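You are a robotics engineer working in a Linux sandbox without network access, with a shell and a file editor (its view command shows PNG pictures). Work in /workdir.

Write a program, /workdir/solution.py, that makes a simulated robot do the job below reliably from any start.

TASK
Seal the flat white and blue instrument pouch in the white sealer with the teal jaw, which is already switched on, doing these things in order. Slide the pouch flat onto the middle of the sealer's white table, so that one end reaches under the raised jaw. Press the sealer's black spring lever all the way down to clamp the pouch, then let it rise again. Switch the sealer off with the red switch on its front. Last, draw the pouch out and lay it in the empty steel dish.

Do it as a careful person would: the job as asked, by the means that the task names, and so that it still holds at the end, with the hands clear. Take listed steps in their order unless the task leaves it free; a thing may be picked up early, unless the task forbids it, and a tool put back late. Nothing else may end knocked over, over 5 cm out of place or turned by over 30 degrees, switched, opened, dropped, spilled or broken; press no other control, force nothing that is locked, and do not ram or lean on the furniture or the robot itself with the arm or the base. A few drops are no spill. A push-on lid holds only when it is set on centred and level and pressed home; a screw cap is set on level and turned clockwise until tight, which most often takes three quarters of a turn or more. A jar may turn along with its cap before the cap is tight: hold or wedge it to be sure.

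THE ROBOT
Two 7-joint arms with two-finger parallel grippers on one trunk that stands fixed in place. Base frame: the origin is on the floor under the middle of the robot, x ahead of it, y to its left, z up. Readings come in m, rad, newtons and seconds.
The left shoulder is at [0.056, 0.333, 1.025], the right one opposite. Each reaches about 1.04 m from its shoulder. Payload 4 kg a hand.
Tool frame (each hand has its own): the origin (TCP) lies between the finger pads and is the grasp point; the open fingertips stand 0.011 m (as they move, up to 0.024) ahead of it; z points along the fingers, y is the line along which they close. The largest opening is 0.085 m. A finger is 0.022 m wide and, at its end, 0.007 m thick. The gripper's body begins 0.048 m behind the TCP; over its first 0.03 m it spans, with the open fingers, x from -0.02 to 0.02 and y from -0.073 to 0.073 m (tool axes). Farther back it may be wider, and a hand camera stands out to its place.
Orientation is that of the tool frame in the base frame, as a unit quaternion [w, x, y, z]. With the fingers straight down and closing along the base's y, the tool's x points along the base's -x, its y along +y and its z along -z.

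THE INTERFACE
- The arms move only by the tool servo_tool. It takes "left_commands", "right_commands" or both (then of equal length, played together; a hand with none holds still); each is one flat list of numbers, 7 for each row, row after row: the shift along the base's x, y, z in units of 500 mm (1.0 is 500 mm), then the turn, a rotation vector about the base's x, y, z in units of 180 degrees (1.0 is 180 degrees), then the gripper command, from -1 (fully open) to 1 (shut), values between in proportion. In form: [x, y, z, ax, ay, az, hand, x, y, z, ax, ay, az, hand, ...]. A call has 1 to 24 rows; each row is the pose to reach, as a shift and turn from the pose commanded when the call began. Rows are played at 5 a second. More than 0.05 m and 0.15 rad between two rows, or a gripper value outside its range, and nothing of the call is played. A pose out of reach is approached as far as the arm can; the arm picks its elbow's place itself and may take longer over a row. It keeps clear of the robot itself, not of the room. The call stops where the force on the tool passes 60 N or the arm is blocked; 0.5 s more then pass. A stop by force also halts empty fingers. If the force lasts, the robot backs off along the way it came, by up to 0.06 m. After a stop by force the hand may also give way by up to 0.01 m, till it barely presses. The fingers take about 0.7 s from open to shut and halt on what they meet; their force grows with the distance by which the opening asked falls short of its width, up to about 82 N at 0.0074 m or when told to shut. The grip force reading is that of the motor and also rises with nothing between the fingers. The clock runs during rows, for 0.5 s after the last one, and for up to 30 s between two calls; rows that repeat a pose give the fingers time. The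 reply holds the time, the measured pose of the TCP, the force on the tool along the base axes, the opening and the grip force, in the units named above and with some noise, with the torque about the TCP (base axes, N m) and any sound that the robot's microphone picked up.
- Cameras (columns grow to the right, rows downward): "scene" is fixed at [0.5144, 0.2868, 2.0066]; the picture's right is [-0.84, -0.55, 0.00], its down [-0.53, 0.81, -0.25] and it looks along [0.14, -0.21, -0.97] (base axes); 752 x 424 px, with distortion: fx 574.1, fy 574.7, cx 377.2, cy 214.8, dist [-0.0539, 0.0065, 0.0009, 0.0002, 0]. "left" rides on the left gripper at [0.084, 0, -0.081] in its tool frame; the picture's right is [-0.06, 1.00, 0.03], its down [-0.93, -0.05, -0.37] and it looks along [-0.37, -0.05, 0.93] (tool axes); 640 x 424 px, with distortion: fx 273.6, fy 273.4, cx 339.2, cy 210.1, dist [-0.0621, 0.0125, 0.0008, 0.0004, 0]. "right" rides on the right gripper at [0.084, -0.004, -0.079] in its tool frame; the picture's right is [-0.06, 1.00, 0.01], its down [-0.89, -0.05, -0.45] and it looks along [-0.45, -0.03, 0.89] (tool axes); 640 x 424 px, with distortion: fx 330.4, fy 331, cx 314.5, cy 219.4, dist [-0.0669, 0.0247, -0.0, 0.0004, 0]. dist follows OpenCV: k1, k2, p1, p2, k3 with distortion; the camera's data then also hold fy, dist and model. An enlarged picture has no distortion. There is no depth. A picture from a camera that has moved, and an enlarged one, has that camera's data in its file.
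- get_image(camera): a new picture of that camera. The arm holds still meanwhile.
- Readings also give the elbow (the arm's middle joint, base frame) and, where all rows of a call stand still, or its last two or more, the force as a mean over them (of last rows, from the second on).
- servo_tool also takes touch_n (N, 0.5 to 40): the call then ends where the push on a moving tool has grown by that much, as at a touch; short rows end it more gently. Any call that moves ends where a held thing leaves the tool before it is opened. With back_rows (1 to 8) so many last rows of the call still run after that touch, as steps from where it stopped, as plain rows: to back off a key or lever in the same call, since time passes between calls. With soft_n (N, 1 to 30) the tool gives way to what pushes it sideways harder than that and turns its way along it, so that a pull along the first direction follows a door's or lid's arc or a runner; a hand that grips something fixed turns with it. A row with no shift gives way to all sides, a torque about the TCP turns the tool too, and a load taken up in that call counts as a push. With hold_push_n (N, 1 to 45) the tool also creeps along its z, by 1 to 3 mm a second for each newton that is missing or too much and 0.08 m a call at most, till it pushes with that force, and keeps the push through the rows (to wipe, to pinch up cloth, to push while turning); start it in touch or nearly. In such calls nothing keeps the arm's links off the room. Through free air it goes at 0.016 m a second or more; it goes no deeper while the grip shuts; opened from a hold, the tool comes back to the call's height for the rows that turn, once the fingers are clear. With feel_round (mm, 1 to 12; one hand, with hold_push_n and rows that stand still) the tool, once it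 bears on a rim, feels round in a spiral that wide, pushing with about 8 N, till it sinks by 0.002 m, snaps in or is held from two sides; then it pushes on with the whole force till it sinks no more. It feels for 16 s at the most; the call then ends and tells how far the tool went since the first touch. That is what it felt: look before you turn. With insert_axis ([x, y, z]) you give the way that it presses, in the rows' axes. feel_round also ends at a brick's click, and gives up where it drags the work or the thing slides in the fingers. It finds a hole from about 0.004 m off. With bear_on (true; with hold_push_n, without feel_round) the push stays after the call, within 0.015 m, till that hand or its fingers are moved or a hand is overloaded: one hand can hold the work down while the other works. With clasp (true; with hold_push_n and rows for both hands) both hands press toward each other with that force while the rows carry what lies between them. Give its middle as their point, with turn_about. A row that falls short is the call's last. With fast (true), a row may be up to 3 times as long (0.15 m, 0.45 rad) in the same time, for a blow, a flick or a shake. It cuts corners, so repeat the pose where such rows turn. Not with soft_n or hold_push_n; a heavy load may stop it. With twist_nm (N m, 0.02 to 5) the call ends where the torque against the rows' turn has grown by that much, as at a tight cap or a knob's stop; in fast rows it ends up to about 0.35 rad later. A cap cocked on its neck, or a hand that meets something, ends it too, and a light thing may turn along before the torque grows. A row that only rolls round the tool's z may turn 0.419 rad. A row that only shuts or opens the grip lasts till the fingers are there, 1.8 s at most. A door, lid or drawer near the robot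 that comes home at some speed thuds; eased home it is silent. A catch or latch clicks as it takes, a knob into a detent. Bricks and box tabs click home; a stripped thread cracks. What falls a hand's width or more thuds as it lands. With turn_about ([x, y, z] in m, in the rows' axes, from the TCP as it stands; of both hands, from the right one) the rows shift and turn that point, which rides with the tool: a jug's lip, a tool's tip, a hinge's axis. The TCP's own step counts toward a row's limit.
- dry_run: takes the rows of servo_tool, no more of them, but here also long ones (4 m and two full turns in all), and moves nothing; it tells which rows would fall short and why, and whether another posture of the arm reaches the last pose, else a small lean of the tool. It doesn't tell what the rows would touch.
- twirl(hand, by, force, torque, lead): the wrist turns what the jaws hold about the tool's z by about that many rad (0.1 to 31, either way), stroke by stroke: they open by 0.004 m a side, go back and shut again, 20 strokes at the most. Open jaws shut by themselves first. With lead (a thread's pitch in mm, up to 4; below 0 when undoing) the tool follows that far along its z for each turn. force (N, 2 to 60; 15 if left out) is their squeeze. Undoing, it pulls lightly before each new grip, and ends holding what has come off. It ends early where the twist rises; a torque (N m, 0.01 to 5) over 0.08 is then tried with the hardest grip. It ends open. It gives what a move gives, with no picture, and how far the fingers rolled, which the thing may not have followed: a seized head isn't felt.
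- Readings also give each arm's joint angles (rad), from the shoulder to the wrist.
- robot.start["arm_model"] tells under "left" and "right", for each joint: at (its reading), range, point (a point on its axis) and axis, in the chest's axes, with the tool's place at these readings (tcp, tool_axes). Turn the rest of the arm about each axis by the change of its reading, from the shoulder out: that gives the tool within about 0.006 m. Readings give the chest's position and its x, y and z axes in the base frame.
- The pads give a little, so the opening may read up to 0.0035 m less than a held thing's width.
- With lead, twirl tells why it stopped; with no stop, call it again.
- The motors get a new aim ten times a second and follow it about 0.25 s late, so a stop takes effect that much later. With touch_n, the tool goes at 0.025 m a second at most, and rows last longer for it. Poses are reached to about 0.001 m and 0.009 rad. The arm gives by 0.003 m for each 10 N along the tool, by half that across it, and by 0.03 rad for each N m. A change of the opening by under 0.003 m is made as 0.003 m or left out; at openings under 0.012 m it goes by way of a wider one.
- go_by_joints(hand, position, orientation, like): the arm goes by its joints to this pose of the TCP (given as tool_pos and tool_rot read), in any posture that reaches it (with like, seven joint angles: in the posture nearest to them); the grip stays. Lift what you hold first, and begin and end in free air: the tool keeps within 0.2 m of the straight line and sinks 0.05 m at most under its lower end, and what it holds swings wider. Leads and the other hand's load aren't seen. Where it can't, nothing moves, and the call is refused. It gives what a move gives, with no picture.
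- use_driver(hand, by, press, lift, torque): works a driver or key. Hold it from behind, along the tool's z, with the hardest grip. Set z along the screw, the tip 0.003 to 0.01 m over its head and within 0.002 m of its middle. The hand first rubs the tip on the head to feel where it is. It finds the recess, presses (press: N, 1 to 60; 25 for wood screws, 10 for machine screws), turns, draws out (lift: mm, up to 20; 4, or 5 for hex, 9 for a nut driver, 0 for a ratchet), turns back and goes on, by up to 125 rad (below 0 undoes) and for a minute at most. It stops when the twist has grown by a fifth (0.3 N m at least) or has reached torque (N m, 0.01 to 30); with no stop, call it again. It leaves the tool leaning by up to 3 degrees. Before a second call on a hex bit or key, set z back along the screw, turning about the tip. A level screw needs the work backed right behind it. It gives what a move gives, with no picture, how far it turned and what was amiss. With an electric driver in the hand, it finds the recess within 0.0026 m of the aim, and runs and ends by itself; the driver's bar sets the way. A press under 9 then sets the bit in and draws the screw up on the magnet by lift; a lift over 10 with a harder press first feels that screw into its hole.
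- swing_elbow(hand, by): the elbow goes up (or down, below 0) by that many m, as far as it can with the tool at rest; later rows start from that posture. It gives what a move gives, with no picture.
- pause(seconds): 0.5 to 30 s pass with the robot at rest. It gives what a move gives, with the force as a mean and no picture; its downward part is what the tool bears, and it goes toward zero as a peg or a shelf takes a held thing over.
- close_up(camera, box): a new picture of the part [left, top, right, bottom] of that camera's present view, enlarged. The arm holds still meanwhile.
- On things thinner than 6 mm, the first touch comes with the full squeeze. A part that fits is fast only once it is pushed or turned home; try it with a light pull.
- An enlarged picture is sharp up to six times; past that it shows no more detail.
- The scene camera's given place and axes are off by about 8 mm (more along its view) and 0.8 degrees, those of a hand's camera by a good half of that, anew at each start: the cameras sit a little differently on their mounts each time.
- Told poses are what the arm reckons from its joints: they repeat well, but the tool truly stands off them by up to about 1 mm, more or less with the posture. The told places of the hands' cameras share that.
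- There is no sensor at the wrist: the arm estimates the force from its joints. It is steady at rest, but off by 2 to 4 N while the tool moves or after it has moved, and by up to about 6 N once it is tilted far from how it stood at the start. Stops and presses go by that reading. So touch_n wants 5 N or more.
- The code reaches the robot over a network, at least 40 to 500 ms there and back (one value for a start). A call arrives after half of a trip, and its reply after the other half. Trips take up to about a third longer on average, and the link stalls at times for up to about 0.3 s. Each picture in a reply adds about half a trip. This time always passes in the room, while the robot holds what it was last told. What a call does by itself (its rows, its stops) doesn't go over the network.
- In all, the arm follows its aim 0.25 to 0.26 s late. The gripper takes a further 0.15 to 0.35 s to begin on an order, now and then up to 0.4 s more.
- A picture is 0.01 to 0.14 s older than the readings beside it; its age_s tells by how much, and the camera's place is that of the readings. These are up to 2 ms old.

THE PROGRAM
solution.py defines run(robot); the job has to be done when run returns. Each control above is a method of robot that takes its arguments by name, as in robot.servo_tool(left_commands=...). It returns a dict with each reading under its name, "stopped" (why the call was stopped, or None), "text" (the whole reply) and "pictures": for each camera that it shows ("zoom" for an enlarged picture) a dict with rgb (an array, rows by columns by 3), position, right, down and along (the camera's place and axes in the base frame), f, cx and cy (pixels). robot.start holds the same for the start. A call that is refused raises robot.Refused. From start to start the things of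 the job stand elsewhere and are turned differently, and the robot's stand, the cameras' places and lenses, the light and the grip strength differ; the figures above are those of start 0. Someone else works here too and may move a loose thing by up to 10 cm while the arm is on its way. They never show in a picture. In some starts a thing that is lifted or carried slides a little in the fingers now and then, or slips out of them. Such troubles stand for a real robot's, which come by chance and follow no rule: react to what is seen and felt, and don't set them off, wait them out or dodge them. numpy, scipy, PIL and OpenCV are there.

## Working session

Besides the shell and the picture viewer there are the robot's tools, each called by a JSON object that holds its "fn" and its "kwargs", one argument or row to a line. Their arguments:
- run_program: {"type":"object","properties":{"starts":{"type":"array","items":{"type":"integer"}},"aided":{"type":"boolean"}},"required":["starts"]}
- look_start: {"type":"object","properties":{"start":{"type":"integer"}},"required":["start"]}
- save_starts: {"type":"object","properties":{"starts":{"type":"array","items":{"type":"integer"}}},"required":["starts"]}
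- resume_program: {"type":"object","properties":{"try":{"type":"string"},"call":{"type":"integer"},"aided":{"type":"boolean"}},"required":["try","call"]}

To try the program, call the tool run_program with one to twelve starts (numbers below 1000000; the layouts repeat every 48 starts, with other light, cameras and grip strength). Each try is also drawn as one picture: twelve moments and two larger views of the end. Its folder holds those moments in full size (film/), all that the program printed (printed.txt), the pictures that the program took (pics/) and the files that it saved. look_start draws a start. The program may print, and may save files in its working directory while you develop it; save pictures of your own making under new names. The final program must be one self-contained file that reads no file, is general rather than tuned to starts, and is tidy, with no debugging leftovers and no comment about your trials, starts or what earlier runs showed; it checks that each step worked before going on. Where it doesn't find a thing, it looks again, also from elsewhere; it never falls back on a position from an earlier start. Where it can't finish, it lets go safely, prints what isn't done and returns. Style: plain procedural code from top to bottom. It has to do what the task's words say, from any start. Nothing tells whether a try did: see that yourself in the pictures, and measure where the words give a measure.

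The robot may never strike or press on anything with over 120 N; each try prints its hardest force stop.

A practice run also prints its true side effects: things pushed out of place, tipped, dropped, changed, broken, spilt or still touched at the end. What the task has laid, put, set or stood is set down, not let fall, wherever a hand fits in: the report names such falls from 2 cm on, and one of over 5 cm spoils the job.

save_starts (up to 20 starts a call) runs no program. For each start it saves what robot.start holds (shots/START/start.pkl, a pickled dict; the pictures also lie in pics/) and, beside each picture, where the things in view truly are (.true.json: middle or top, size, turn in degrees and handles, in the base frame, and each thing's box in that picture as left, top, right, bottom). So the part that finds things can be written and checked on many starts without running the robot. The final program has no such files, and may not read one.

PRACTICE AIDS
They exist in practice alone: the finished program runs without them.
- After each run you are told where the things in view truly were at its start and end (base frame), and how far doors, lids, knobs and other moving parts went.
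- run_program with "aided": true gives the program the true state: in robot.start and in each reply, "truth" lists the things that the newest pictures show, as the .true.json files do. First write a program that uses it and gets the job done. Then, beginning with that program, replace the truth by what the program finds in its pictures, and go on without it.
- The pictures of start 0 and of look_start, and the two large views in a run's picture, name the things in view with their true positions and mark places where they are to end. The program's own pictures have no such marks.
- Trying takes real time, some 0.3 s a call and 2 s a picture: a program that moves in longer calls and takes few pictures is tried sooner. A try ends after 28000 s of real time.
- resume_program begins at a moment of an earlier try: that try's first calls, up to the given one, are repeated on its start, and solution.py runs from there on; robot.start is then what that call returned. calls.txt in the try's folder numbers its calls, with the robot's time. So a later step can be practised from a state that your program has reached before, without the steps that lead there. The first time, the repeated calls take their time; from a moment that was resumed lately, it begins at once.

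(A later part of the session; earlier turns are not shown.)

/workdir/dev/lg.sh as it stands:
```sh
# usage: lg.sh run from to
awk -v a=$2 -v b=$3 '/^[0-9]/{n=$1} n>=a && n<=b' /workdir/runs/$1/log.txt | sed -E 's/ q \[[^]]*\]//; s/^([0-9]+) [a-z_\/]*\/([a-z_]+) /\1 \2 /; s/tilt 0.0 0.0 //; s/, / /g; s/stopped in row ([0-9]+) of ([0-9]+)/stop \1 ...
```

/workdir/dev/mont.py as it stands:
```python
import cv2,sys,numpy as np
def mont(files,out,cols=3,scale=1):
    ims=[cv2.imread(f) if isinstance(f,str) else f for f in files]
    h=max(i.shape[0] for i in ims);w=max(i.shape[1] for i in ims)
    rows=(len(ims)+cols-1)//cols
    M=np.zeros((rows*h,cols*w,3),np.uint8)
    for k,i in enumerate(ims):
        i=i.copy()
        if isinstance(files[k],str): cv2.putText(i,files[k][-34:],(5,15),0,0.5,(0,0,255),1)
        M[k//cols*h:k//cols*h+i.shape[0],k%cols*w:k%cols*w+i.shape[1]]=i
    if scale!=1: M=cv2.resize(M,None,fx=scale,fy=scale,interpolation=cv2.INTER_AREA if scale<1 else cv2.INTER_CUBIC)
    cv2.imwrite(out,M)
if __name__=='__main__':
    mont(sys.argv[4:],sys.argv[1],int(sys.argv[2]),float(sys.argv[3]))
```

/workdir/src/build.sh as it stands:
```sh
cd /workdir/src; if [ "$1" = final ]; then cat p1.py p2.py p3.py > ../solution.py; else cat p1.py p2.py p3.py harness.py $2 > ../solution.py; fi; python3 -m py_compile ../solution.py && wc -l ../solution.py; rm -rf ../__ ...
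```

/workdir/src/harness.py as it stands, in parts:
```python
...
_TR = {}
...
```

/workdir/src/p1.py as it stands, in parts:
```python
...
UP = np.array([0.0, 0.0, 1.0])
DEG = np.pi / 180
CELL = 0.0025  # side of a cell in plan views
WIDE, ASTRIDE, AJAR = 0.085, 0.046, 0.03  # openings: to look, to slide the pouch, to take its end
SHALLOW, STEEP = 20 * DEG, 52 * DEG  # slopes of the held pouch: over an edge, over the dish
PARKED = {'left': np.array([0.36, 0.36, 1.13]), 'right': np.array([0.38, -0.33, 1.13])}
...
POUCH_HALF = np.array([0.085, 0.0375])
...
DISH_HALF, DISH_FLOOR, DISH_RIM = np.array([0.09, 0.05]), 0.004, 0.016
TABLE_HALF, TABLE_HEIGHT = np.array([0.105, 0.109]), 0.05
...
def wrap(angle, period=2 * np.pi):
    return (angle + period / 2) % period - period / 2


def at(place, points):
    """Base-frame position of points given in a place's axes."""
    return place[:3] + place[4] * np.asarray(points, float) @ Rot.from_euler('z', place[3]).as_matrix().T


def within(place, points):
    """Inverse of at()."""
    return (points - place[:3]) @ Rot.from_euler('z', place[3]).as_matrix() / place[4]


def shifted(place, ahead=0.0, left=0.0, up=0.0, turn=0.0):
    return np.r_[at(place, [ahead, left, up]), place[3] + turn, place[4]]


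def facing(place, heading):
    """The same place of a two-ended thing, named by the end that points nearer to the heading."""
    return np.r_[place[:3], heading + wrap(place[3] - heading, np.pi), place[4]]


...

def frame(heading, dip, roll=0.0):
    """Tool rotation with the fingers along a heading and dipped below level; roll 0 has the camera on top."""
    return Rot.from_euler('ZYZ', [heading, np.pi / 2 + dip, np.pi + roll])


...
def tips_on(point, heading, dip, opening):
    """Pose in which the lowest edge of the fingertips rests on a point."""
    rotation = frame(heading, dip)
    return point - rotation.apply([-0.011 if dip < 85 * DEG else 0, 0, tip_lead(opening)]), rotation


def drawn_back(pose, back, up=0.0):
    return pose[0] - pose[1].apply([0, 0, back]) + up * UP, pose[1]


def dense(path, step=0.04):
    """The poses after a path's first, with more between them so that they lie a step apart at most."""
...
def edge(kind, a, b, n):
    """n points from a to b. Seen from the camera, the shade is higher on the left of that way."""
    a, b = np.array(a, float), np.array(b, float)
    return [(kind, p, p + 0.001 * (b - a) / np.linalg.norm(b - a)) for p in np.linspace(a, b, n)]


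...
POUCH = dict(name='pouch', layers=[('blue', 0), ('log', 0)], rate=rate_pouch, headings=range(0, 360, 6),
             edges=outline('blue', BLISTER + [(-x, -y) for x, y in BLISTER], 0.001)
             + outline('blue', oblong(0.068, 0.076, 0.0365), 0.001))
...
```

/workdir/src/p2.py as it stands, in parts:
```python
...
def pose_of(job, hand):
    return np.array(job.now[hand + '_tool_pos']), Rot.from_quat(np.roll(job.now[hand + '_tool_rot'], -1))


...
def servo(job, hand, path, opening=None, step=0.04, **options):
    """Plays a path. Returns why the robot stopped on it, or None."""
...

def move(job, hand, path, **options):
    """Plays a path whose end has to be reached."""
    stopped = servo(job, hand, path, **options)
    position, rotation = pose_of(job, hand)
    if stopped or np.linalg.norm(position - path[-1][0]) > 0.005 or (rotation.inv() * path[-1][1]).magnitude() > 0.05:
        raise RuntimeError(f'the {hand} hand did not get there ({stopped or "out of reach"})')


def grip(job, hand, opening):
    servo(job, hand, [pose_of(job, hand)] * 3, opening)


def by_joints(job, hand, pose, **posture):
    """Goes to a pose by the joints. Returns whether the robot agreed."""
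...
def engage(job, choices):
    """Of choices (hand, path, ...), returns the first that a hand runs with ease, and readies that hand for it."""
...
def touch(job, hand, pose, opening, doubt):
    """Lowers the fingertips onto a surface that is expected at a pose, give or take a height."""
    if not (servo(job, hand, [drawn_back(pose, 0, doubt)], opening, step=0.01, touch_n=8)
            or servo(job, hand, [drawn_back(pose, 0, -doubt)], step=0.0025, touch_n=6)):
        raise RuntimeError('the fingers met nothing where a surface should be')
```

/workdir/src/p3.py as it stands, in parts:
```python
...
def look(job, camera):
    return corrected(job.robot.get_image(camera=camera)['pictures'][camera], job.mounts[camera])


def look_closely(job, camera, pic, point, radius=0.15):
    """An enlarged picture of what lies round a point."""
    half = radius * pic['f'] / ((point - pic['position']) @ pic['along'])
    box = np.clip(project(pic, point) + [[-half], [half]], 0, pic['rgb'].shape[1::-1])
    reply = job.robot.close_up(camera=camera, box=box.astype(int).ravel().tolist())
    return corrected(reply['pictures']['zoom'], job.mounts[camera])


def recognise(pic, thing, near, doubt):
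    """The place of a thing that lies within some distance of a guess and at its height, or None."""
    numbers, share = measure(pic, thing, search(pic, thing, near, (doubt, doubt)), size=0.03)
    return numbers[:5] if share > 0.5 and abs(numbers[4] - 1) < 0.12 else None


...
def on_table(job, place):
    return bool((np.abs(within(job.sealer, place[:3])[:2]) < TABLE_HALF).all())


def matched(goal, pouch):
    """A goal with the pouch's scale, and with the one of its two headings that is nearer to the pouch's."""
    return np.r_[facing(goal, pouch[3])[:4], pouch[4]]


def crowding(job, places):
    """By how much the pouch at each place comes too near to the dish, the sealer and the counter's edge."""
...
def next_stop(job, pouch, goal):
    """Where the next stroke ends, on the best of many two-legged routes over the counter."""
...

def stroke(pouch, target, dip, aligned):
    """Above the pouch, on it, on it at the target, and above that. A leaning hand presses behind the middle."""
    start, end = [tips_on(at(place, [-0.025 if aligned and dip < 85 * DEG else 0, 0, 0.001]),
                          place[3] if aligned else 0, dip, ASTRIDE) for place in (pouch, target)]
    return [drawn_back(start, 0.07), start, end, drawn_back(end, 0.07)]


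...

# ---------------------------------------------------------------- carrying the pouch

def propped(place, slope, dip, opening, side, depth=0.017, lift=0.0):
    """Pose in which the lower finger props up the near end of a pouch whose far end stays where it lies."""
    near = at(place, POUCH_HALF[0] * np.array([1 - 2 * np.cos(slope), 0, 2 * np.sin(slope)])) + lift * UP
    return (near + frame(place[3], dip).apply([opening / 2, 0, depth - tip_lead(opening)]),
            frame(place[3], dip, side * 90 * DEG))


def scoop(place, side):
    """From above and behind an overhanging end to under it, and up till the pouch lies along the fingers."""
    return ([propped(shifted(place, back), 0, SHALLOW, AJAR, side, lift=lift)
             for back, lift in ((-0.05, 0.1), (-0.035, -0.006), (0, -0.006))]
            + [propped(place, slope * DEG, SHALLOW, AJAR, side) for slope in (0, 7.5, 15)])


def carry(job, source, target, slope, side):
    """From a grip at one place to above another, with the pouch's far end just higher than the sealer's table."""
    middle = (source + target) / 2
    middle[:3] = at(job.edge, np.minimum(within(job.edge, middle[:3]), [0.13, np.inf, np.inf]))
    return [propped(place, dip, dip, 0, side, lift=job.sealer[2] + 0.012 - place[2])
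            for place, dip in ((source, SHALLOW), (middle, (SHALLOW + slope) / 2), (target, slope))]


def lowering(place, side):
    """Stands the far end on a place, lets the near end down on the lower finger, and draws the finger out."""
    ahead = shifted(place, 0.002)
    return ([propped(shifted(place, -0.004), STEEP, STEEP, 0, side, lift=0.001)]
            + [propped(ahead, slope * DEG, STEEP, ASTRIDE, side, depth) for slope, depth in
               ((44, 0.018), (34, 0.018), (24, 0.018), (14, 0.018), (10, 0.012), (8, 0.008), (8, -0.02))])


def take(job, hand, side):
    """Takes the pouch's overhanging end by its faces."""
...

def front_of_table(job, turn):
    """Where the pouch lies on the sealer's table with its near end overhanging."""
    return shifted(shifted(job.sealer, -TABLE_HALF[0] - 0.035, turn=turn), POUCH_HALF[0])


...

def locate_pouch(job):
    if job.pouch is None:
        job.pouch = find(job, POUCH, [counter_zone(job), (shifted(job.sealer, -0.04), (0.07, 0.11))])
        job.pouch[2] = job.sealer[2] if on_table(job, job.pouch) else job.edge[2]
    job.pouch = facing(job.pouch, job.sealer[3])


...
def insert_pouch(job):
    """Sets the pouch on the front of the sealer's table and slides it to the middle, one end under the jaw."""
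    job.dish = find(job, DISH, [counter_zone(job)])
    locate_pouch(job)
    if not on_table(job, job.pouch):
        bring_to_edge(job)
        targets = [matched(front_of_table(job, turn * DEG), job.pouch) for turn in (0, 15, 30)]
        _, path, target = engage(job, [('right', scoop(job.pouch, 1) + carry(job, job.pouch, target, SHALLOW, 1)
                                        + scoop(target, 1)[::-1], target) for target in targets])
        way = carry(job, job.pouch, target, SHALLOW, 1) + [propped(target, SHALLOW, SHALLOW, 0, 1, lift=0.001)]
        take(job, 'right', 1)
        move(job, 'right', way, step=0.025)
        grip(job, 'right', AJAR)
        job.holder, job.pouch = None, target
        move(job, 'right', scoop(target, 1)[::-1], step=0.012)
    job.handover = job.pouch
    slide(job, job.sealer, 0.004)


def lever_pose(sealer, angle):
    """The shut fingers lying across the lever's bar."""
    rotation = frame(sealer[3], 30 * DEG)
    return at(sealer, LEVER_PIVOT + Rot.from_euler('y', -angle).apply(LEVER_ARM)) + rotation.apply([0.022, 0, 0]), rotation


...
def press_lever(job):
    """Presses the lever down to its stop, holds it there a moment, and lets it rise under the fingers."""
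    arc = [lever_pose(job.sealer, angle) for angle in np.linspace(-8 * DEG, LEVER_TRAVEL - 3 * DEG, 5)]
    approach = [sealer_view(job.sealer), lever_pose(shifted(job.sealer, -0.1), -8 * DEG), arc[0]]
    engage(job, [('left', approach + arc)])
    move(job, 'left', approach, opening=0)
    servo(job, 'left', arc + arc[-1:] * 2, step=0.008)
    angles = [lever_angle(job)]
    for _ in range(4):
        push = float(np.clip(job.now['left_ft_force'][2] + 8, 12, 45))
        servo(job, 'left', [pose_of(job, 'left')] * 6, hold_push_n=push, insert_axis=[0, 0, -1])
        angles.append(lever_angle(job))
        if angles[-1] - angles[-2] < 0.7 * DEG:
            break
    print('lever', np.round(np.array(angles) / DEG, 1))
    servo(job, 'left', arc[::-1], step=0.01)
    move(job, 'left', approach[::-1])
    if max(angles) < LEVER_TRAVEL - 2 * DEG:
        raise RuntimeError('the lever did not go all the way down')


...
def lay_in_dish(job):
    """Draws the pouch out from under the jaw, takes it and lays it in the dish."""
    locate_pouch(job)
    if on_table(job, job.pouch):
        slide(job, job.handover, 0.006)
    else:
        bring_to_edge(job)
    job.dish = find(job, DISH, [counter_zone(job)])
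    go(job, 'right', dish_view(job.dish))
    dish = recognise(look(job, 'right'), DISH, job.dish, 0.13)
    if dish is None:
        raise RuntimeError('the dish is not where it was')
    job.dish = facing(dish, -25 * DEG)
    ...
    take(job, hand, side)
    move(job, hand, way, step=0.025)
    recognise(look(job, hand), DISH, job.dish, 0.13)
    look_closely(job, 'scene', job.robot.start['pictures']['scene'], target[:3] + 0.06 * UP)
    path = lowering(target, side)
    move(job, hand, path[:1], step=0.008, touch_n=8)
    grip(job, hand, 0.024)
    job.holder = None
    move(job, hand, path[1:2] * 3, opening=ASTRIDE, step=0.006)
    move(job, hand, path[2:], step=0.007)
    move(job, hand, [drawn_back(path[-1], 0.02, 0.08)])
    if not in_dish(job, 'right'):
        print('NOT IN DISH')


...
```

```bash
cd /workdir/src; cp p3.py p3_old.py; python3 - <<'EOF'
import re
p1=open('p1.py').read()
p1=p1.replace("WIDE, ASTRIDE, AJAR = 0.085, 0.046, 0.03  # openings: to look, to slide the pouch, to take its end",
"WIDE, LOOSE, ASTRIDE, AJAR = 0.085, 0.046, 0.034, 0.03  # openings: to look, to let down, to slide, to take")
p1=p1.replace('''def frame(heading''','''def close(a, b, distance, angle):
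    return np.linalg.norm((a - b)[:2]) < distance and abs(wrap(a[3] - b[3], np.pi)) < angle


def frame(heading''')
open('p1.py','w').write(p1)

p2=open('p2.py').read()
a=p2.index('def move('); b=p2.index('def grip(')
p2=p2[:a]+'''def move(job, hand, path, **options):
    """Plays a path whose end has to be reached. An arm that sets out under load needs a second go at that."""
    for part in (path, path[-1:], path[-1:]):
        stopped = servo(job, hand, part, **options)
        if stopped:
            raise RuntimeError(f'the {hand} hand was stopped ({stopped})')
        position, rotation = pose_of(job, hand)
        if np.linalg.norm(position - path[-1][0]) < 0.003 and (rotation.inv() * path[-1][1]).magnitude() < 0.04:
            return
    raise RuntimeError(f'the {hand} hand fell short')


'''+p2[b:]
open('p2.py','w').write(p2)

p3=open('p3.py').read()
a=p3.index('def stroke('); b=p3.index('# ---------------------------------------------------------------- carrying')
p3=p3[:a]+'''def stroke(pouch, target, dip):
    """Above the pouch, on it all the way to the target, and above that.

    The pouch turns with the fingers only while it slides, so an upright hand zigzags where the way is too short
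    for the turn. A leaning hand points away from the robot, and reaches behind a blister that lies across it.
    """
    turn = wrap(pouch[3], np.pi / 2) - pouch[3] if dip < 85 * DEG else 0
    lacking = 0.2 * abs(target[3] - pouch[3]) - np.linalg.norm((target - pouch)[:2]) if dip > 85 * DEG else 0
    sways = [0] + [0.012, -0.012] * round(lacking / 0.045) + [0]
    poses = [tips_on(at(shifted(place, left=sway, turn=turn), [0.027 * abs(np.sin(turn)), 0, 0.003]),
                     place[3] + turn, dip, ASTRIDE) for place, sway in zip(np.linspace(pouch, target, len(sways)), sways)]
    return [drawn_back(poses[0], 0.08)] + poses + [drawn_back(poses[-1], 0.08)]


def drag(job, hand, path):
    push = float(np.clip(job.now[hand + '_ft_force'][2] + 5, 4, 11))
    touch(job, hand, path[1], ASTRIDE, 0.012)
    rise = pose_of(job, hand)[0][2] - path[1][0][2]
    servo(job, hand, [drawn_back(pose, 0, rise) for pose in path[1:2] + path[1:-1]], step=0.01,
          hold_push_n=push, insert_axis=[0, 0, -1])
    servo(job, hand, [drawn_back(pose_of(job, hand), 0, 0.02)])


def slide(job, goal, distance, angle):
    """Slides the pouch to a place in strokes, with two fingertips astride its blister, and looks after each."""
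    for _ in range(16):
        pouch, job.pouch = job.pouch, None
        goal = matched(goal, pouch)
        if on_table(job, goal):
            target, styles = goal, [('left', 35 * DEG)]
        else:
            hands = sorted(PARKED, key=lambda h: -np.linalg.norm(pose_of(job, h)[0] - PARKED[h]))
            target, styles = next_stop(job, pouch, goal), [(hand, dip * DEG) for dip in (90, 55) for hand in hands]
        hand, path, dip = engage(job, [(hand, stroke(pouch, target, dip), dip) for hand, dip in styles])
        move(job, hand, path[:1], opening=WIDE)
        seen = recognise(look(job, hand), POUCH, pouch, 0.13)
        if seen is None:
            raise RuntimeError('the pouch is not where it was')
        job.pouch = facing(seen, pouch[3])
        if close(job.pouch, goal, distance, angle):
            return
        if close(job.pouch, pouch, 0.03, 20 * DEG):
            way = (target - job.pouch) * [1, 1, 0, 0, 0]
            drag(job, hand, stroke(job.pouch, target + 0.003 * way / max(np.linalg.norm(way), 0.003), dip))
            job.pouch = target
    raise RuntimeError('the pouch does not slide to its place')


'''+p3[b:]

a=p3.index('def carry('); b=p3.index('def lowering(')
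p3=p3[:a]+'''def carry(job, source, target, slope, side):
    """From a grip at one place to above another, with the pouch's far end just higher than the sealer's table."""
    first, middle = source.copy(), (source + target) / 2
    first[:3] = at(job.edge, np.maximum(within(job.edge, first[:3]), [0.08, -np.inf, -np.inf]))
    middle[:3] = at(job.edge, np.minimum(within(job.edge, middle[:3]), [0.13, np.inf, np.inf]))
    return [propped(place, dip, dip, 0, side, lift=job.sealer[2] + 0.012 - place[2])
            for place, dip in ((first, SHALLOW), (middle, (SHALLOW + slope) / 2), (target, slope))]


'''+p3[b:]
p3=p3.replace("STEEP, ASTRIDE, side, depth)","STEEP, LOOSE, side, depth)").replace("path[1:2] * 3, opening=ASTRIDE","path[1:2] * 3, opening=LOOSE")

a=p3.index('def front_of_table('); b=p3.index('def locate_pouch(')
p3=p3[:a]+'''def convey(job, path, **options):
    """Moves the hand that holds the pouch, and makes sure that it still does."""
    hand = job.holder[0]
    move(job, hand, path, **options)
    if job.now[hand + '_opening'] < 0.0003:
        job.holder = None
        raise RuntimeError('the pouch slipped out of the fingers')


def transfer(job, target):
    """Carries the pouch from one place where it overhangs to another."""
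    source, target = job.pouch, matched(target, job.pouch)
    hand, _, side = engage(job, [(hand, scoop(source, side) + carry(job, source, target, SHALLOW, side)
                                  + scoop(target, side)[::-1], side) for hand in ('right', 'left') for side in (1, -1)])
    take(job, hand, side)
    convey(job, carry(job, source, target, SHALLOW, side), step=0.025)
    look_closely(job, 'scene', job.robot.start['pictures']['scene'], target[:3] + 0.04 * UP)
    convey(job, [propped(target, SHALLOW, SHALLOW, 0, side, lift=0.001)], step=0.01)
    grip(job, hand, AJAR)
    job.holder, job.pouch = None, target
    move(job, hand, scoop(target, side)[::-1], step=0.012)


def table_station(job):
    """Where the pouch lies on the sealer's table with its near end overhanging."""
    return shifted(job.sealer, POUCH_HALF[0] - TABLE_HALF[0] - 0.035)


def counter_station(job):
    """Where the pouch overhangs the counter's front edge, with room behind it to turn."""
    spots = np.array([[shifted(job.edge, 0.1, y - job.edge[1], turn=turn) for turn in np.arange(0, 3.1, 0.4)]
                      for y in np.arange(0.06, 0.3, 0.02)])
    station = shifted(spots[(crowding(job, spots).max(1) + 0.1 * spots[:, 0, 1]).argmin(), 0], -0.065)
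    station[3] = np.clip(3 * (station[1] - 0.1), job.edge[3], 0.5)
    return station


def bring_to_edge(job):
    station = counter_station(job)
    job.pouch = facing(job.pouch, -60 * DEG)
    if not close(job.pouch, station, 0.03, 15 * DEG):
        slide(job, shifted(station, 0.065), 0.025, 20 * DEG)
    slide(job, station, 0.007, 12 * DEG)
    job.pouch = facing(job.pouch, station[3])


'''+p3[b:]

a=p3.index("    if not on_table(job, job.pouch):\n        bring_to_edge"); b=p3.index('def lever_pose(')
p3=p3[:a]+'''    if not on_table(job, job.pouch):
        bring_to_edge(job)
        transfer(job, table_station(job))
    slide(job, job.sealer, 0.005, 8 * DEG)


'''+p3[b:]
p3=p3.replace("""    servo(job, 'left', arc + arc[-1:] * 2, step=0.008)
""","""    for pose in arc[1:]:
        servo(job, 'left', [pose] * 2, step=0.008)
""").replace("""    servo(job, 'left', arc[::-1], step=0.01)
""","""    for pose in arc[-2::-1]:
        servo(job, 'left', [pose], step=0.008)
""").replace("slide(job, job.handover, 0.006)","slide(job, table_station(job), 0.006, 30 * DEG)").replace(" push=5,","")
open('p3.py','w').write(p3)
EOF
sh build.sh
```

```text
919 ../solution.py
```

{"fn": "run_program", "kwargs": {
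  "starts": [0,1,6,3],
  "aided": true
}}

```text
start 0: the program ran to its end; ended at 373 s after 193 calls; force stops 0; side effects: none; picture: runs/014_start0/film.png
truly, at the start (base frame, m): instrument pouch middle [0.515, 0.252, 0.864], turned -170.0 degrees; sealer table top [0.842, 0.283, 0.909], turned -88.0 degrees; sealer lever middle [0.903, 0.285, 0.985], turned to -0.0 degrees (shut 0.0, open 28.0); pouch sealer power switch middle [0.736, 0.205, 0.888], turned to 12.0 degrees (shut -12.0, open 12.0); instrument dish middle [0.586, -0.22, 0.867], turned 100.0 degrees; autoclave start button middle [0.57, 0.562, 1.029], slid to -0.0 (shut 0.0, open 0.003); autoclave power switch middle [0.565, 0.612, 1.029], turned to -12.0 degrees (shut -12.0, open 12.0); autoclave vent valve middle [0.561, 0.586, 0.944], turned to 0.0 degrees (shut 0.0, open 90.0)
truly, at the end (base frame, m): instrument pouch middle [0.585, -0.216, 0.874], turned -169.0 degrees; sealer table top [0.842, 0.283, 0.909], turned -88.0 degrees; sealer lever middle [0.903, 0.285, 0.985], turned to -0.0 degrees (shut 0.0, open 28.0); pouch sealer power switch middle [0.736, 0.205, 0.887], turned to -12.0 degrees (shut -12.0, open 12.0); instrument dish middle [0.586, -0.22, 0.867], turned 100.0 degrees; sponge middle [0.687, -0.355, 0.876]
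truly, parts that move: sealer lever turns from 0 (shut) to 28 (open) degrees: -0 at the start, -0 to 27.4 on the way, -0 at the end; pouch sealer power switch turns from -12 (shut) to 12 (open) degrees: 12 at the start, -12 to 12 on the way, -12 at the end; autoclave start button slides from 0 (shut) to 3 (open) mm: -0 at the start, -0 to -0 on the way, -0 at the end; autoclave power switch turns from -12 (shut) to 12 (open) degrees: -12 at the start, -12 to -12 on the way, -12 at the end; autoclave vent valve turns from 0 (shut) to 90 (open) degrees: 0 at the start, 0 to 0 on the way, 0 at the end; ultrasonic bath lid turns from 0 (shut) to 100 (open) degrees: -0 at the start, -0 to -0 on the way, -0 at the end; ultrasonic bath start button slides from 0 (shut) to 3 (open) mm: -0 at the start, -0 to -0 on the way, -0 at the end; glove drawer slides from 0 (shut) to 450 (open) mm: 0 at the start, 0 to 0 on the way, 0 at the end
lever [24.  27.5 27.6]
rocker -0.0003 [-0.009  0.026] 1.7207209
rocker -0.0007 [-0.0085  0.0265] 1.7356201
rocker -0.0004 [2.08166817e-17 2.30000000e-02] 1.5316802
corners [[-88.0, -39.0, 24.0], [81.0, -38.0, 1.0], [80.0, 37.0, 2.0], [-88.0, 36.0, 24.0]]
NOT IN DISH

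start 1: the program ran to its end; ended at 167 s after 102 calls; force stops 0; side effects: sealer bar was not taken as far as it goes; picture: runs/014_start1/film.png
truly, at the start (base frame, m): instrument pouch middle [0.619, 0.289, 0.866], turned 104.0 degrees; sealer table top [0.84, 0.122, 0.911], turned -92.0 degrees; sealer lever middle [0.901, 0.12, 0.987], turned to -0.0 degrees (shut 0.0, open 28.0); pouch sealer power switch middle [0.728, 0.051, 0.89], turned to 12.0 degrees (shut -12.0, open 12.0); instrument dish middle [0.534, -0.153, 0.869], turned -72.0 degrees; autoclave start button middle [0.636, 0.481, 1.031], slid to -0.0 (shut 0.0, open 0.003); autoclave power switch middle [0.637, 0.531, 1.031], turned to -12.0 degrees (shut -12.0, open 12.0); autoclave vent valve middle [0.63, 0.506, 0.946], turned to 0.0 degrees (shut 0.0, open 90.0)
truly, at the end (base frame, m): instrument pouch middle [0.82, 0.124, 0.916], turned 88.0 degrees; sealer table top [0.84, 0.122, 0.911], turned -92.0 degrees; sealer lever middle [0.901, 0.12, 0.987], turned to -0.0 degrees (shut 0.0, open 28.0); pouch sealer power switch middle [0.728, 0.051, 0.89], turned to 12.0 degrees (shut -12.0, open 12.0); instrument dish middle [0.534, -0.153, 0.869], turned -72.0 degrees; pouch sealer middle [0.865, 0.121, 0.911], turned -92.0 degrees; cleaning drawer middle [0.726, 0.243, 0.719], slid to 0.0 (shut 0.0, open 0.45); pouch sealer cord middle [1.06, -0.077, 0.892]; sponge middle [0.64, -0.426, 0.878]; autoclave start button middle [0.636, 0.481, 1.031], slid to -0.0 (shut 0.0, open 0.003); ultrasonic bath lid middle [0.869, -0.241, 0.997], turned to -0.0 degrees (shut 0.0, open 100.0); ultrasonic bath middle [0.872, -0.241, 0.927], turned -92.0 degrees; autoclave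 vent valve middle [0.63, 0.506, 0.946], turned to 0.0 degrees (shut 0.0, open 90.0); autoclave plug middle [1.125, 0.352, 1.011], turned -92.0 degrees; autoclave power switch middle [0.637, 0.531, 1.031], turned to -12.0 degrees (shut -12.0, open 12.0); autoclave cord middle [1.089, 0.408, 0.891]
truly, parts that move: sealer lever turns from 0 (shut) to 28 (open) degrees: -0 at the start, -0 to -0 on the way, -0 at the end; pouch sealer power switch turns from -12 (shut) to 12 (open) degrees: 12 at the start, 12 to 12 on the way, 12 at the end; autoclave start button slides from 0 (shut) to 3 (open) mm: -0 at the start, -0 to -0 on the way, -0 at the end; autoclave power switch turns from -12 (shut) to 12 (open) degrees: -12 at the start, -12 to -12 on the way, -12 at the end; autoclave vent valve turns from 0 (shut) to 90 (open) degrees: 0 at the start, 0 to 0 on the way, 0 at the end; ultrasonic bath lid turns from 0 (shut) to 100 (open) degrees: -0 at the start, -0 to -0 on the way, -0 at the end; ultrasonic bath start button slides from 0 (shut) to 3 (open) mm: -0 at the start, -0 to -0 on the way, -0 at the end; glove drawer slides from 0 (shut) to 450 (open) mm: 0 at the start, 0 to 0 on the way, 0 at the end
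FAILED insert_pouch the pouch is not where it was

start 6: the program ran to its end; ended at 331 s after 176 calls; force stops 0; side effects: none; picture: runs/014_start6/film.png
truly, at the start (base frame, m): instrument pouch middle [0.579, 0.127, 0.861], turned -31.0 degrees; sealer table top [0.856, 0.273, 0.906], turned -84.0 degrees; sealer lever middle [0.917, 0.279, 0.981], turned to -0.0 degrees (shut 0.0, open 28.0); pouch sealer power switch middle [0.756, 0.188, 0.884], turned to 12.0 degrees (shut -12.0, open 12.0); instrument dish middle [0.606, -0.137, 0.864], turned 118.0 degrees
truly, at the end (base frame, m): instrument pouch middle [0.604, -0.142, 0.865], turned -152.0 degrees; sealer table top [0.856, 0.273, 0.906], turned -84.0 degrees; sealer lever middle [0.917, 0.279, 0.981], turned to -0.0 degrees (shut 0.0, open 28.0); pouch sealer power switch middle [0.756, 0.188, 0.884], turned to -12.0 degrees (shut -12.0, open 12.0); instrument dish middle [0.607, -0.138, 0.864], turned 118.0 degrees; autoclave vent valve middle [0.576, 0.618, 0.941], turned to 0.0 degrees (shut 0.0, open 90.0)
truly, parts that move: sealer lever turns from 0 (shut) to 28 (open) degrees: -0 at the start, -0 to 27.4 on the way, -0 at the end; pouch sealer power switch turns from -12 (shut) to 12 (open) degrees: 12 at the start, -12 to 12 on the way, -12 at the end; autoclave start button slides from 0 (shut) to 3 (open) mm: -0 at the start, -0 to -0 on the way, -0 at the end; autoclave power switch turns from -12 (shut) to 12 (open) degrees: -12 at the start, -12 to -12 on the way, -12 at the end; autoclave vent valve turns from 0 (shut) to 90 (open) degrees: 0 at the start, 0 to 0 on the way, 0 at the end; ultrasonic bath lid turns from 0 (shut) to 100 (open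) degrees: -0 at the start, -0 to -0 on the way, -0 at the end; ultrasonic bath start button slides from 0 (shut) to 3 (open) mm: -0 at the start, -0 to -0 on the way, -0 at the end; glove drawer slides from 0 (shut) to 450 (open) mm: 0 at the start, 0 to 0 on the way, 0 at the end
lever [24.2 28.  28.1]
rocker -0.0009 [-0.0105  0.0255] 1.8968117
rocker -0.0013 [-0.002  0.022] 1.683373
corners [[-81.0, -42.0, 12.0], [89.0, -41.0, 1.0], [89.0, 34.0, 0.0], [-81.0, 33.0, 11.0]]

start 3: the program ran to its end; ended at 319 s after 155 calls; force stops 0; side effects: none; picture: runs/014_start3/film.png
truly, at the start (base frame, m): instrument pouch middle [0.634, 0.341, 0.87], turned -173.0 degrees; sealer table top [0.861, 0.229, 0.916], turned -87.0 degrees; sealer lever middle [0.922, 0.231, 0.991], turned to -0.0 degrees (shut 0.0, open 28.0); instrument dish middle [0.582, -0.206, 0.874], turned 8.0 degrees; autoclave power switch middle [0.604, 0.613, 1.035], turned to -12.0 degrees (shut -12.0, open 12.0); autoclave start button middle [0.607, 0.563, 1.036], slid to -0.0 (shut 0.0, open 0.003); autoclave vent valve middle [0.599, 0.587, 0.951], turned to 0.0 degrees (shut 0.0, open 90.0); autoclave door middle [0.611, 0.788, 1.007], turned to 0.0 degrees (shut 0.0, open 105.0)
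truly, at the end (base frame, m): instrument pouch middle [0.584, -0.204, 0.874], turned -82.0 degrees; sealer table top [0.861, 0.229, 0.916], turned -87.0 degrees; sealer lever middle [0.922, 0.231, 0.991], turned to -0.0 degrees (shut 0.0, open 28.0); pouch sealer power switch middle [0.756, 0.149, 0.893], turned to -12.0 degrees (shut -12.0, open 12.0); instrument dish middle [0.582, -0.206, 0.874], turned 8.0 degrees; sponge middle [0.699, -0.329, 0.882]
truly, parts that move: sealer lever turns from 0 (shut) to 28 (open) degrees: -0 at the start, -0 to 25.7 on the way, -0 at the end; autoclave power switch turns from -12 (shut) to 12 (open) degrees: -12 at the start, -12 to -12 on the way, -12 at the end; autoclave start button slides from 0 (shut) to 3 (open) mm: -0 at the start, -0 to -0 on the way, -0 at the end; autoclave vent valve turns from 0 (shut) to 90 (open) degrees: 0 at the start, 0 to 0 on the way, 0 at the end; autoclave door turns from 0 (shut) to 105 (open) degrees: 0 at the start, 0 to 0 on the way, 0 at the end; pouch sealer power switch turns from -12 (shut) to 12 (open) degrees: 12 at the start, -12 to 12 on the way, -12 at the end; ultrasonic bath lid turns from 0 (shut) to 100 (open) degrees: -0 at the start, -0 to -0 on the way, -0 at the end; ultrasonic bath start button slides from 0 (shut) to 3 (open) mm: -0 at the start, -0 to -0 on the way, -0 at the end
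lever [22.6 27.1 21.1]
rocker -0.0003 [-0.0145  0.022 ] 1.9364876
rocker -0.0005 [-0.0065  0.0185] 1.8155687
corners [[-86.0, -37.0, 13.0], [84.0, -37.0, 0.0], [84.0, 38.0, 0.0], [-86.0, 38.0, 13.0]]
```

```bash
cd /workdir; sh dev/lg.sh 014_start0 176 193 170; echo; sh dev/lg.sh 014_start6 162 176 170; echo;  sh dev/lg.sh 014_start1 93 102 170; grep -n 'press_lever' runs/014_start3/log.txt | head -1 | cut -c1-30
```

```text
176 grip l 338.8 [0.7031 0.2796 0.9688] F [2.3 0.7 0.3] o 0.0012 74.0 
 TRUE [0.793 0.282 0.942] 1.0 19 [0.909 0.974] intool [-0. -5. 94.]
177 lay_in_dish l 343.9 [0.5824 -0.1732 1.0562] F [0.9 0.5 -0.1] o 0.0012 74.8 
 TRUE [0.599 -0.233 0.986] -76.0 51 [0.916 1.055] intool [-0. -4. 94.]
178 lay_in_dish l 344.9 [0.584 -0.1968 1.0606] F [0.1 1.7 -0.7] o 0.0012 74.0 
 TRUE [0.594 -0.257 0.989] -80.0 52 [0.918 1.059] intool [ 0. -4. 94.]
179 look get_image left P [0.594 -0.257 0.988] -80.0 52 [0.918 1.058] D [0.586 -0.22 0.867] 100.0
 MEASURE dish [ 0.5862 -0.2203 0.8595] hd -79.6 sc 0.990 share 1.00 err [ 0.2 -0.3 0.5] 0.4
180 look_closely close_up scene P [0.593 -0.257 0.988] -80.0 52 [0.918 1.059] D [0.586 -0.22 0.867] 100.0
181 lay_in_dish l 348.6 [0.5817 -0.1939 1.0041] F [0.2 0.3 -0.2] o 0.0012 73.9 
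 TRUE [0.593 -0.255 0.933] -80.0 51 [0.863 1.002] intool [-0. -5. 94.]
182 grip l 350.3 [0.5823 -0.1942 1.0032] F [0.3 -0.2 -0.6] o 0.024 0.1 
 TRUE [0.592 -0.251 0.929] -80.0 47 [0.863 0.994] intool [ 1. 0. 94.]
183 lay_in_dish l 351.8 [0.5837 -0.2019 0.9982] F [-0.1 1.7 -0.4] o 0.0461 0.2 
 TRUE [0.592 -0.248 0.926] -80.0 44 [0.863 0.989] intool [ 0. 8. 86.]
184 lay_in_dish l 356.9 [0.5729 -0.1374 0.9301] F [-0.2 0.2 -0.3] o 0.0461 0.0 
 TRUE [0.585 -0.216 0.874] -79.0 4 [0.863 0.885] intool [ 2. -29. 93.]
185 lay_in_dish l 357.8 [0.5712 -0.1338 0.9343] F [-1.1 0.7 -1.2] o 0.0461 0.1 
186 lay_in_dish l 359.0 [0.569 -0.122 1.0296] F [-0.2 -0.1 0.9] o 0.0461 0.0 
187 park l 360.1 [0.5669 -0.1096 1.0459] F [1.4 0.3 -0.1] o 0.0461 0.0 
188 park l 365.4 [0.3599 0.3598 1.1301] F [1.5 0.7 -0.9] o 0.0461 0.0 
190 go r 369.0 [0.5378 -0.2212 0.9697] F [-0.4 -3.6 2.1] o 0.0852 0.0 
191 look get_image right P [0.585 -0.216 0.874] -79.0 4 [0.863 0.885] D [0.586 -0.22 0.867] 100.0
 MEASURE dish [ 0.5879 -0.2206 0.8595] hd -79.7 sc 1.002 share 0.82 err [ 1.9 -0.6 0.5] 0.3
 MEASURE pouch [ 0.5866 -0.217 0.8723] hd -79.3 sc 1.002 tilt 7.7 0.5 share 1.00 err [ 1.6 -1. 9.3] -0.3
192 park r 370.6 [0.5285 -0.2205 1.0482] F [-0.1 -2.3 0.0] o 0.0852 0.0 
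193 park r 372.5 [0.3809 -0.3302 1.1298] F [1.0 -2.7 -0.1] o 0.0852 0.1 
cpu 13.39996914

162 lay_in_dish l 291.8 [0.5931 -0.112 1.0006] F [0.7 -1.9 4.6] o 0.0012 58.9 
 TRUE [0.622 -0.17 0.929] -62.0 50 [0.86 0.997] intool [ 1. -6. 96.]
163 grip l 293.4 [0.5929 -0.1121 0.9998] F [2.1 -2.4 0.8] o 0.0242 0.0 
 TRUE [0.62 -0.165 0.925] -62.0 46 [0.86 0.989] intool [ 0. -1. 96.]
164 lay_in_dish l 295.6 [0.5974 -0.1205 0.9963] F [1.2 -1.6 1.6] o 0.046 0.1 
 TRUE [0.619 -0.164 0.923] -62.0 44 [0.86 0.986] intool [ 1. 7. 88.]
165 lay_in_dish l 300.6 [0.5666 -0.0611 0.9263] F [2.5 -3.1 -0.8] o 0.046 0.0 
 TRUE [0.604 -0.142 0.865] -62.0 0 [0.86 0.869] intool [ 4. -32. 103.]
166 lay_in_dish l 301.6 [0.5639 -0.0585 0.9306] F [2.3 -2.6 0.4] o 0.046 0.0 
167 lay_in_dish l 303.6 [0.5596 -0.0472 1.0257] F [2.3 -1.4 1.1] o 0.046 0.0 
168 park l 304.5 [0.5537 -0.0371 1.0452] F [1.4 -1.5 1.9] o 0.046 0.2 
169 park l 309.6 [0.3603 0.3602 1.1307] F [1.5 -2.3 -0.8] o 0.046 0.0 
170 by_joints go_by_joints REFUSED it found no way there; nothing moved
171 by_joints go_ r 324.4 [0.3804 -0.3294 1.1298] F [-2.0 0.3 1.6] o 0.085 0.0 
173 go r 327.1 [0.5553 -0.1376 0.965] F [-1.3 -1.3 2.5] o 0.085 0.0 
174 look get_image right P [0.604 -0.142 0.865] -62.0 0 [0.86 0.869] D [0.607 -0.138 0.864] 118.0
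 MEASURE dish [ 0.6063 -0.1379 0.8557] hd -62.7 sc 0.995 share 1.00 err [-0.7 0.1 -0.3] -0.7
 MEASURE pouch [ 0.605 -0.1431 0.8617] hd -62.4 sc 0.995 tilt 3.7 -0.2 share 1.00 err [ 1. -1.1 1.7] -0.4
175 park r 328.7 [0.5469 -0.1382 1.0481] F [-0.7 -0.6 3.5] o 0.085 0.1 
176 park r 330.7 [0.3804 -0.33 1.1304] F [0.1 -1.2 2.1] o 0.085 0.0 
cpu 11.157267333

93 slide l 154.7 [0.706 0.1287 0.9806] F [-1.6 -7.3 0.9] o 0.0853 0.1 
94 look get_image left P [0.789 0.125 0.916] 178.0 0 [0.911 0.921] D [0.534 -0.153 0.869] -72.0
 MEASURE pouch [0.7901 0.1269 0.9103] hd 178.2 sc 1.006 share 1.00 err [ 1.1 1.9 -0.7] 0.2
95 touch l 159.6 [0.7774 0.1266 0.9489] F [-0.9 -5.6 -1.3] o 0.0345 0.0 
96 touch l 162.1 [0.7773 0.1258 0.9359] F [-2.3 -6.3 0.9] o 0.0345 0.1 stopped in row 10 (left hand): the force on the tool changed by as much as was asked; the commanded
97 drag l 164.3 [0.8295 0.1244 0.9349] F [-4.0 -6.0 3.9] o 0.0348 0.7 
 TRUE [0.82 0.124 0.916] 178.0 0 [0.911 0.92] intool [-21. 1. 3.]
98 drag l 165.1 [0.8296 0.125 0.9494] F [-1.4 -6.7 -1.8] o 0.0345 0.0 
 TRUE [0.82 0.124 0.916] 178.0 0 [0.911 0.921] intool [-33. 1. 11.]
100 slide l 166.7 [0.7618 0.1263 0.9826] F [-2.7 -7.1 -1.2] o 0.0853 0.1 
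 TRUE [0.82 0.124 0.916] 178.0 0 [0.911 0.92] intool [-21. -0. 86.]
101 look get_image left P [0.82 0.124 0.916] 178.0 0 [0.911 0.92] D [0.534 -0.153 0.869] -72.0
 MEASURE pouch [0.8462 0.1259 0.9103] hd 181.7 sc 1.005 share 0.32 err [26.2 1.9 -0.7] 3.7
102 look get_image scene P [0.82 0.124 0.916] 178.0 0 [0.911 0.92] D [0.534 -0.153 0.869] -72.0
cpu 7.993145053
121:91 press_lever ser l 179.9
```

```bash
cd /workdir; python3 dev/mont.py view/a.png 2 1 $(ls runs/014_start1/pics/*left.png | tail -1) $(ls runs/014_start0/pics/*right.png | tail -1) $(ls runs/014_start6/pics/*right.png | tail -1) $(ls runs/014_start3/pics/*right.png | tail -1); grep -E 'press_lever ser|LEVER' runs/014_start3/log.txt | sed -E 's/ q \[[^]]*\]//' | cut -c1-120
```

```text
91 press_lever ser l 179.9 [0.9238, 0.2305, 1.0689] F [3.0, -0.9, -0.9] o 0.0 16.0  
      LEVER -0.0
92 press_lever ser l 181.6 [0.9086, 0.2309, 1.0548] F [2.9, 0.5, -1.7] o 0.0 16.3  
      LEVER -0.0
93 press_lever ser l 183.3 [0.8998, 0.2312, 1.047] F [6.9, -0.3, 6.2] o 0.0 10.9  
      LEVER 3.7
94 press_lever ser l 185.1 [0.8874, 0.2304, 1.0302] F [3.4, 1.4, 13.9] o 0.0 11.1  
      LEVER 12.4
95 press_lever ser l 187.0 [0.8817, 0.2294, 1.0077] F [3.0, 0.9, 18.0] o 0.0 10.9  
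      LEVER 21.7
96 press_lever ser l 189.1 [0.8819, 0.2293, 0.9965] F [2.9, 0.6, 20.6] o 0.0 11.7  
      LEVER 25.7
97 press_lever ser l 191.7 [0.8891, 0.2291, 1.0091] F [10.9, -0.7, 13.1] o 0.0 11.7 thud stopped in row 6 (left hand): t
      LEVER 19.8
98 press_lever ser l 192.9 [0.8896, 0.2301, 1.0154] F [18.9, -0.3, 6.6] o 0.0 10.8  
      LEVER 17.2
99 press_lever ser l 194.6 [0.8945, 0.2308, 1.0336] F [14.3, 1.0, 4.0] o 0.0 10.7  
      LEVER 9.6
100 press_lever ser l 196.2 [0.9067, 0.2316, 1.0507] F [7.6, 0.8, 2.1] o 0.0 11.3  
      LEVER 1.0
101 press_lever ser l 197.9 [0.9206, 0.2298, 1.0637] F [2.8, 0.2, -2.6] o 0.0 15.9  
      LEVER -0.0
102 press_lever ser l 200.5 [0.6915, 0.2222, 0.9961] F [1.4, 0.1, -1.3] o 0.0 15.8  
      LEVER -0.0
```

View /workdir/view/a.png

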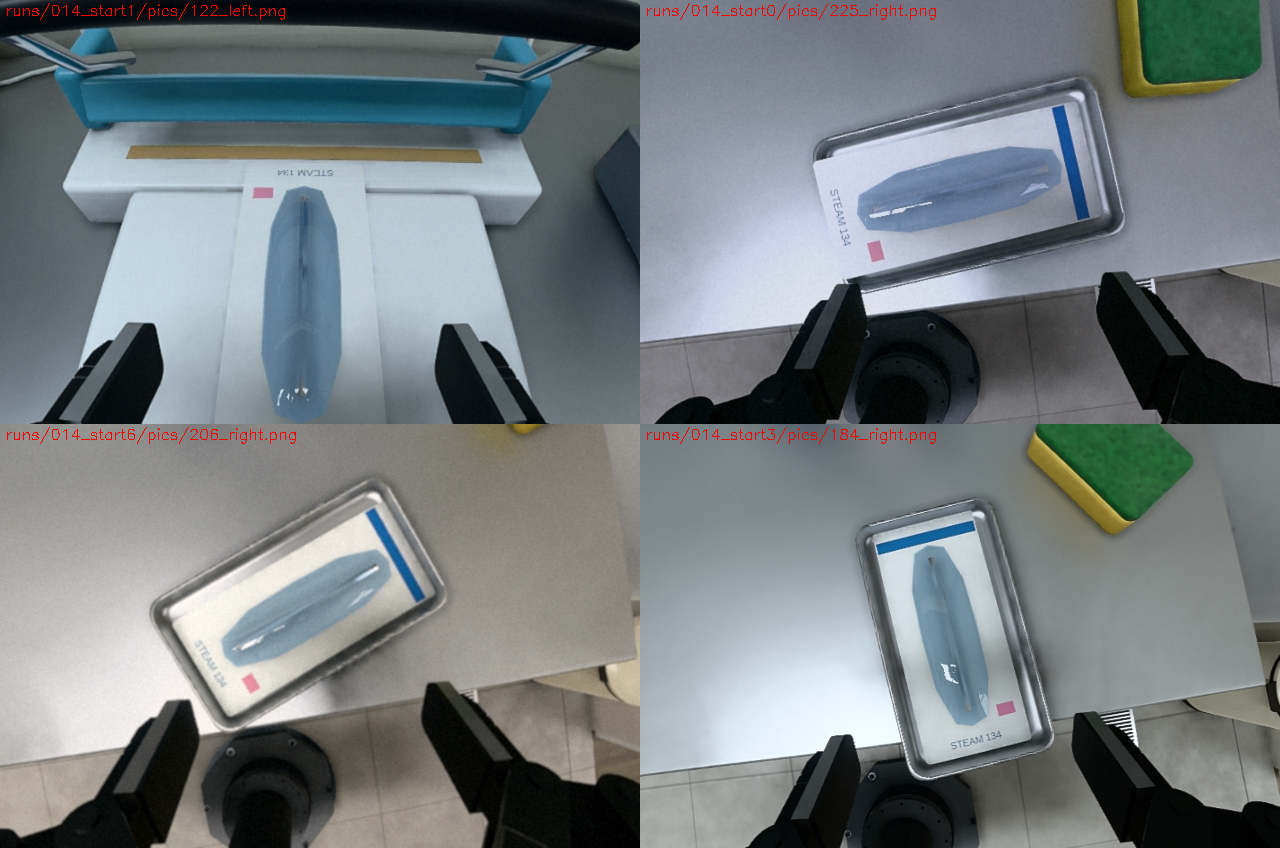

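```bash
cd /workdir; grep -E '^9[67] press' runs/014_start3/log.txt; cat > src/xb.py <<'EOF'

def mkjob(robot, s=0):
    import pickle
    now = robot.pause(seconds=0.5)
    st = robot.start
    job = SimpleNamespace(robot=robot, now=now, opening={h: (now[h + '_opening'] if now[h + '_opening'] > .003 else 0) for h in PARKED},
                          mounts=dict.fromkeys(['left', 'right', 'scene'], np.zeros(6)), pouch=None, holder=None)
    job.opening = {h: min(v, WIDE) for h, v in job.opening.items()}
    if 'arm_model' in st:
        job.arms = {hand: {key: np.array(value, float) for key, value in dict(st['arm_model'][hand], chest=st['chest position']).items()} for hand in PARKED}
    robot.get_image(camera='scene')
    t = _TR['sealer table']; job.sealer = np.array(t['top'] + [(t['yaw'] + 90) * DEG, 1])
    return job
def tp(z, h=0):
    t = _TR['instrument pouch']; return facing(np.array(t['centre'][:2] + [z, (t['yaw'] + 90) * DEG, 1]), h)
def td(h=0):
    t = _TR['instrument dish']; return facing(np.array(t['centre'][:2] + [t['foot_top_z'][0], t['yaw'] * DEG, 1]), h)
def state(job, h, tag, hd):
    t = _TR['instrument pouch']; D = td(hd); c = within(D, np.array(t['centre'])); p, R = pose_of(job, h)
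    print(tag, 'centre', (c * 1000).round(), 'tilt', t['tilt'], 'far %.0f' % (1000 * (c[0] + .085 * np.cos(t['tilt'] * DEG) - .0045 * np.sin(t['tilt'] * DEG))), 'foot %.0f' % (1000 * (t['foot_top_z'][0] - D[2])), 'dish', D[:2], job.now[h + '_ft_force'])
EOF
cat src/xb.py > src/x1.py; cat >> src/x1.py <<'EOF'
def _run(robot):
    job = mkjob(robot); h = 'left'; hd = -80 * DEG
    place = shifted(np.array([0.5862, -0.2203, 0.8595, -79.6 * DEG, 1]), up=DISH_FLOOR)
    path = lowering(place, 1)
    move(job, h, path[:1], step=0.008, touch_n=8); state(job, h, 'stand', hd)
    grip(job, h, 0.024); state(job, h, 'open', hd)
    move(job, h, path[1:2] * 3, opening=LOOSE, step=0.006); state(job, h, 'loose', hd)
    for i, pose in enumerate(dense(path[1:], 0.015)):
        move(job, h, [pose], step=0.007); state(job, h, i, hd)
EOF
sh src/build.sh dev x1.py
```

```text
96 press_lever ser l 189.1 [0.8819, 0.2293, 0.9965] F [2.9, 0.6, 20.6] o 0.0 11.7 q [0.4, 0.8, 0.4, 1.4, -0.4, -0.0, 0.1]  
97 press_lever ser l 191.7 [0.8891, 0.2291, 1.0091] F [10.9, -0.7, 13.1] o 0.0 11.7 q [0.4, 0.8, 0.4, 1.3, -0.4, -0.0, 0.1] thud stopped in row 6 (left hand): the arm was blocked; the commanded pose is now the measured one
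948 ../solution.py
```

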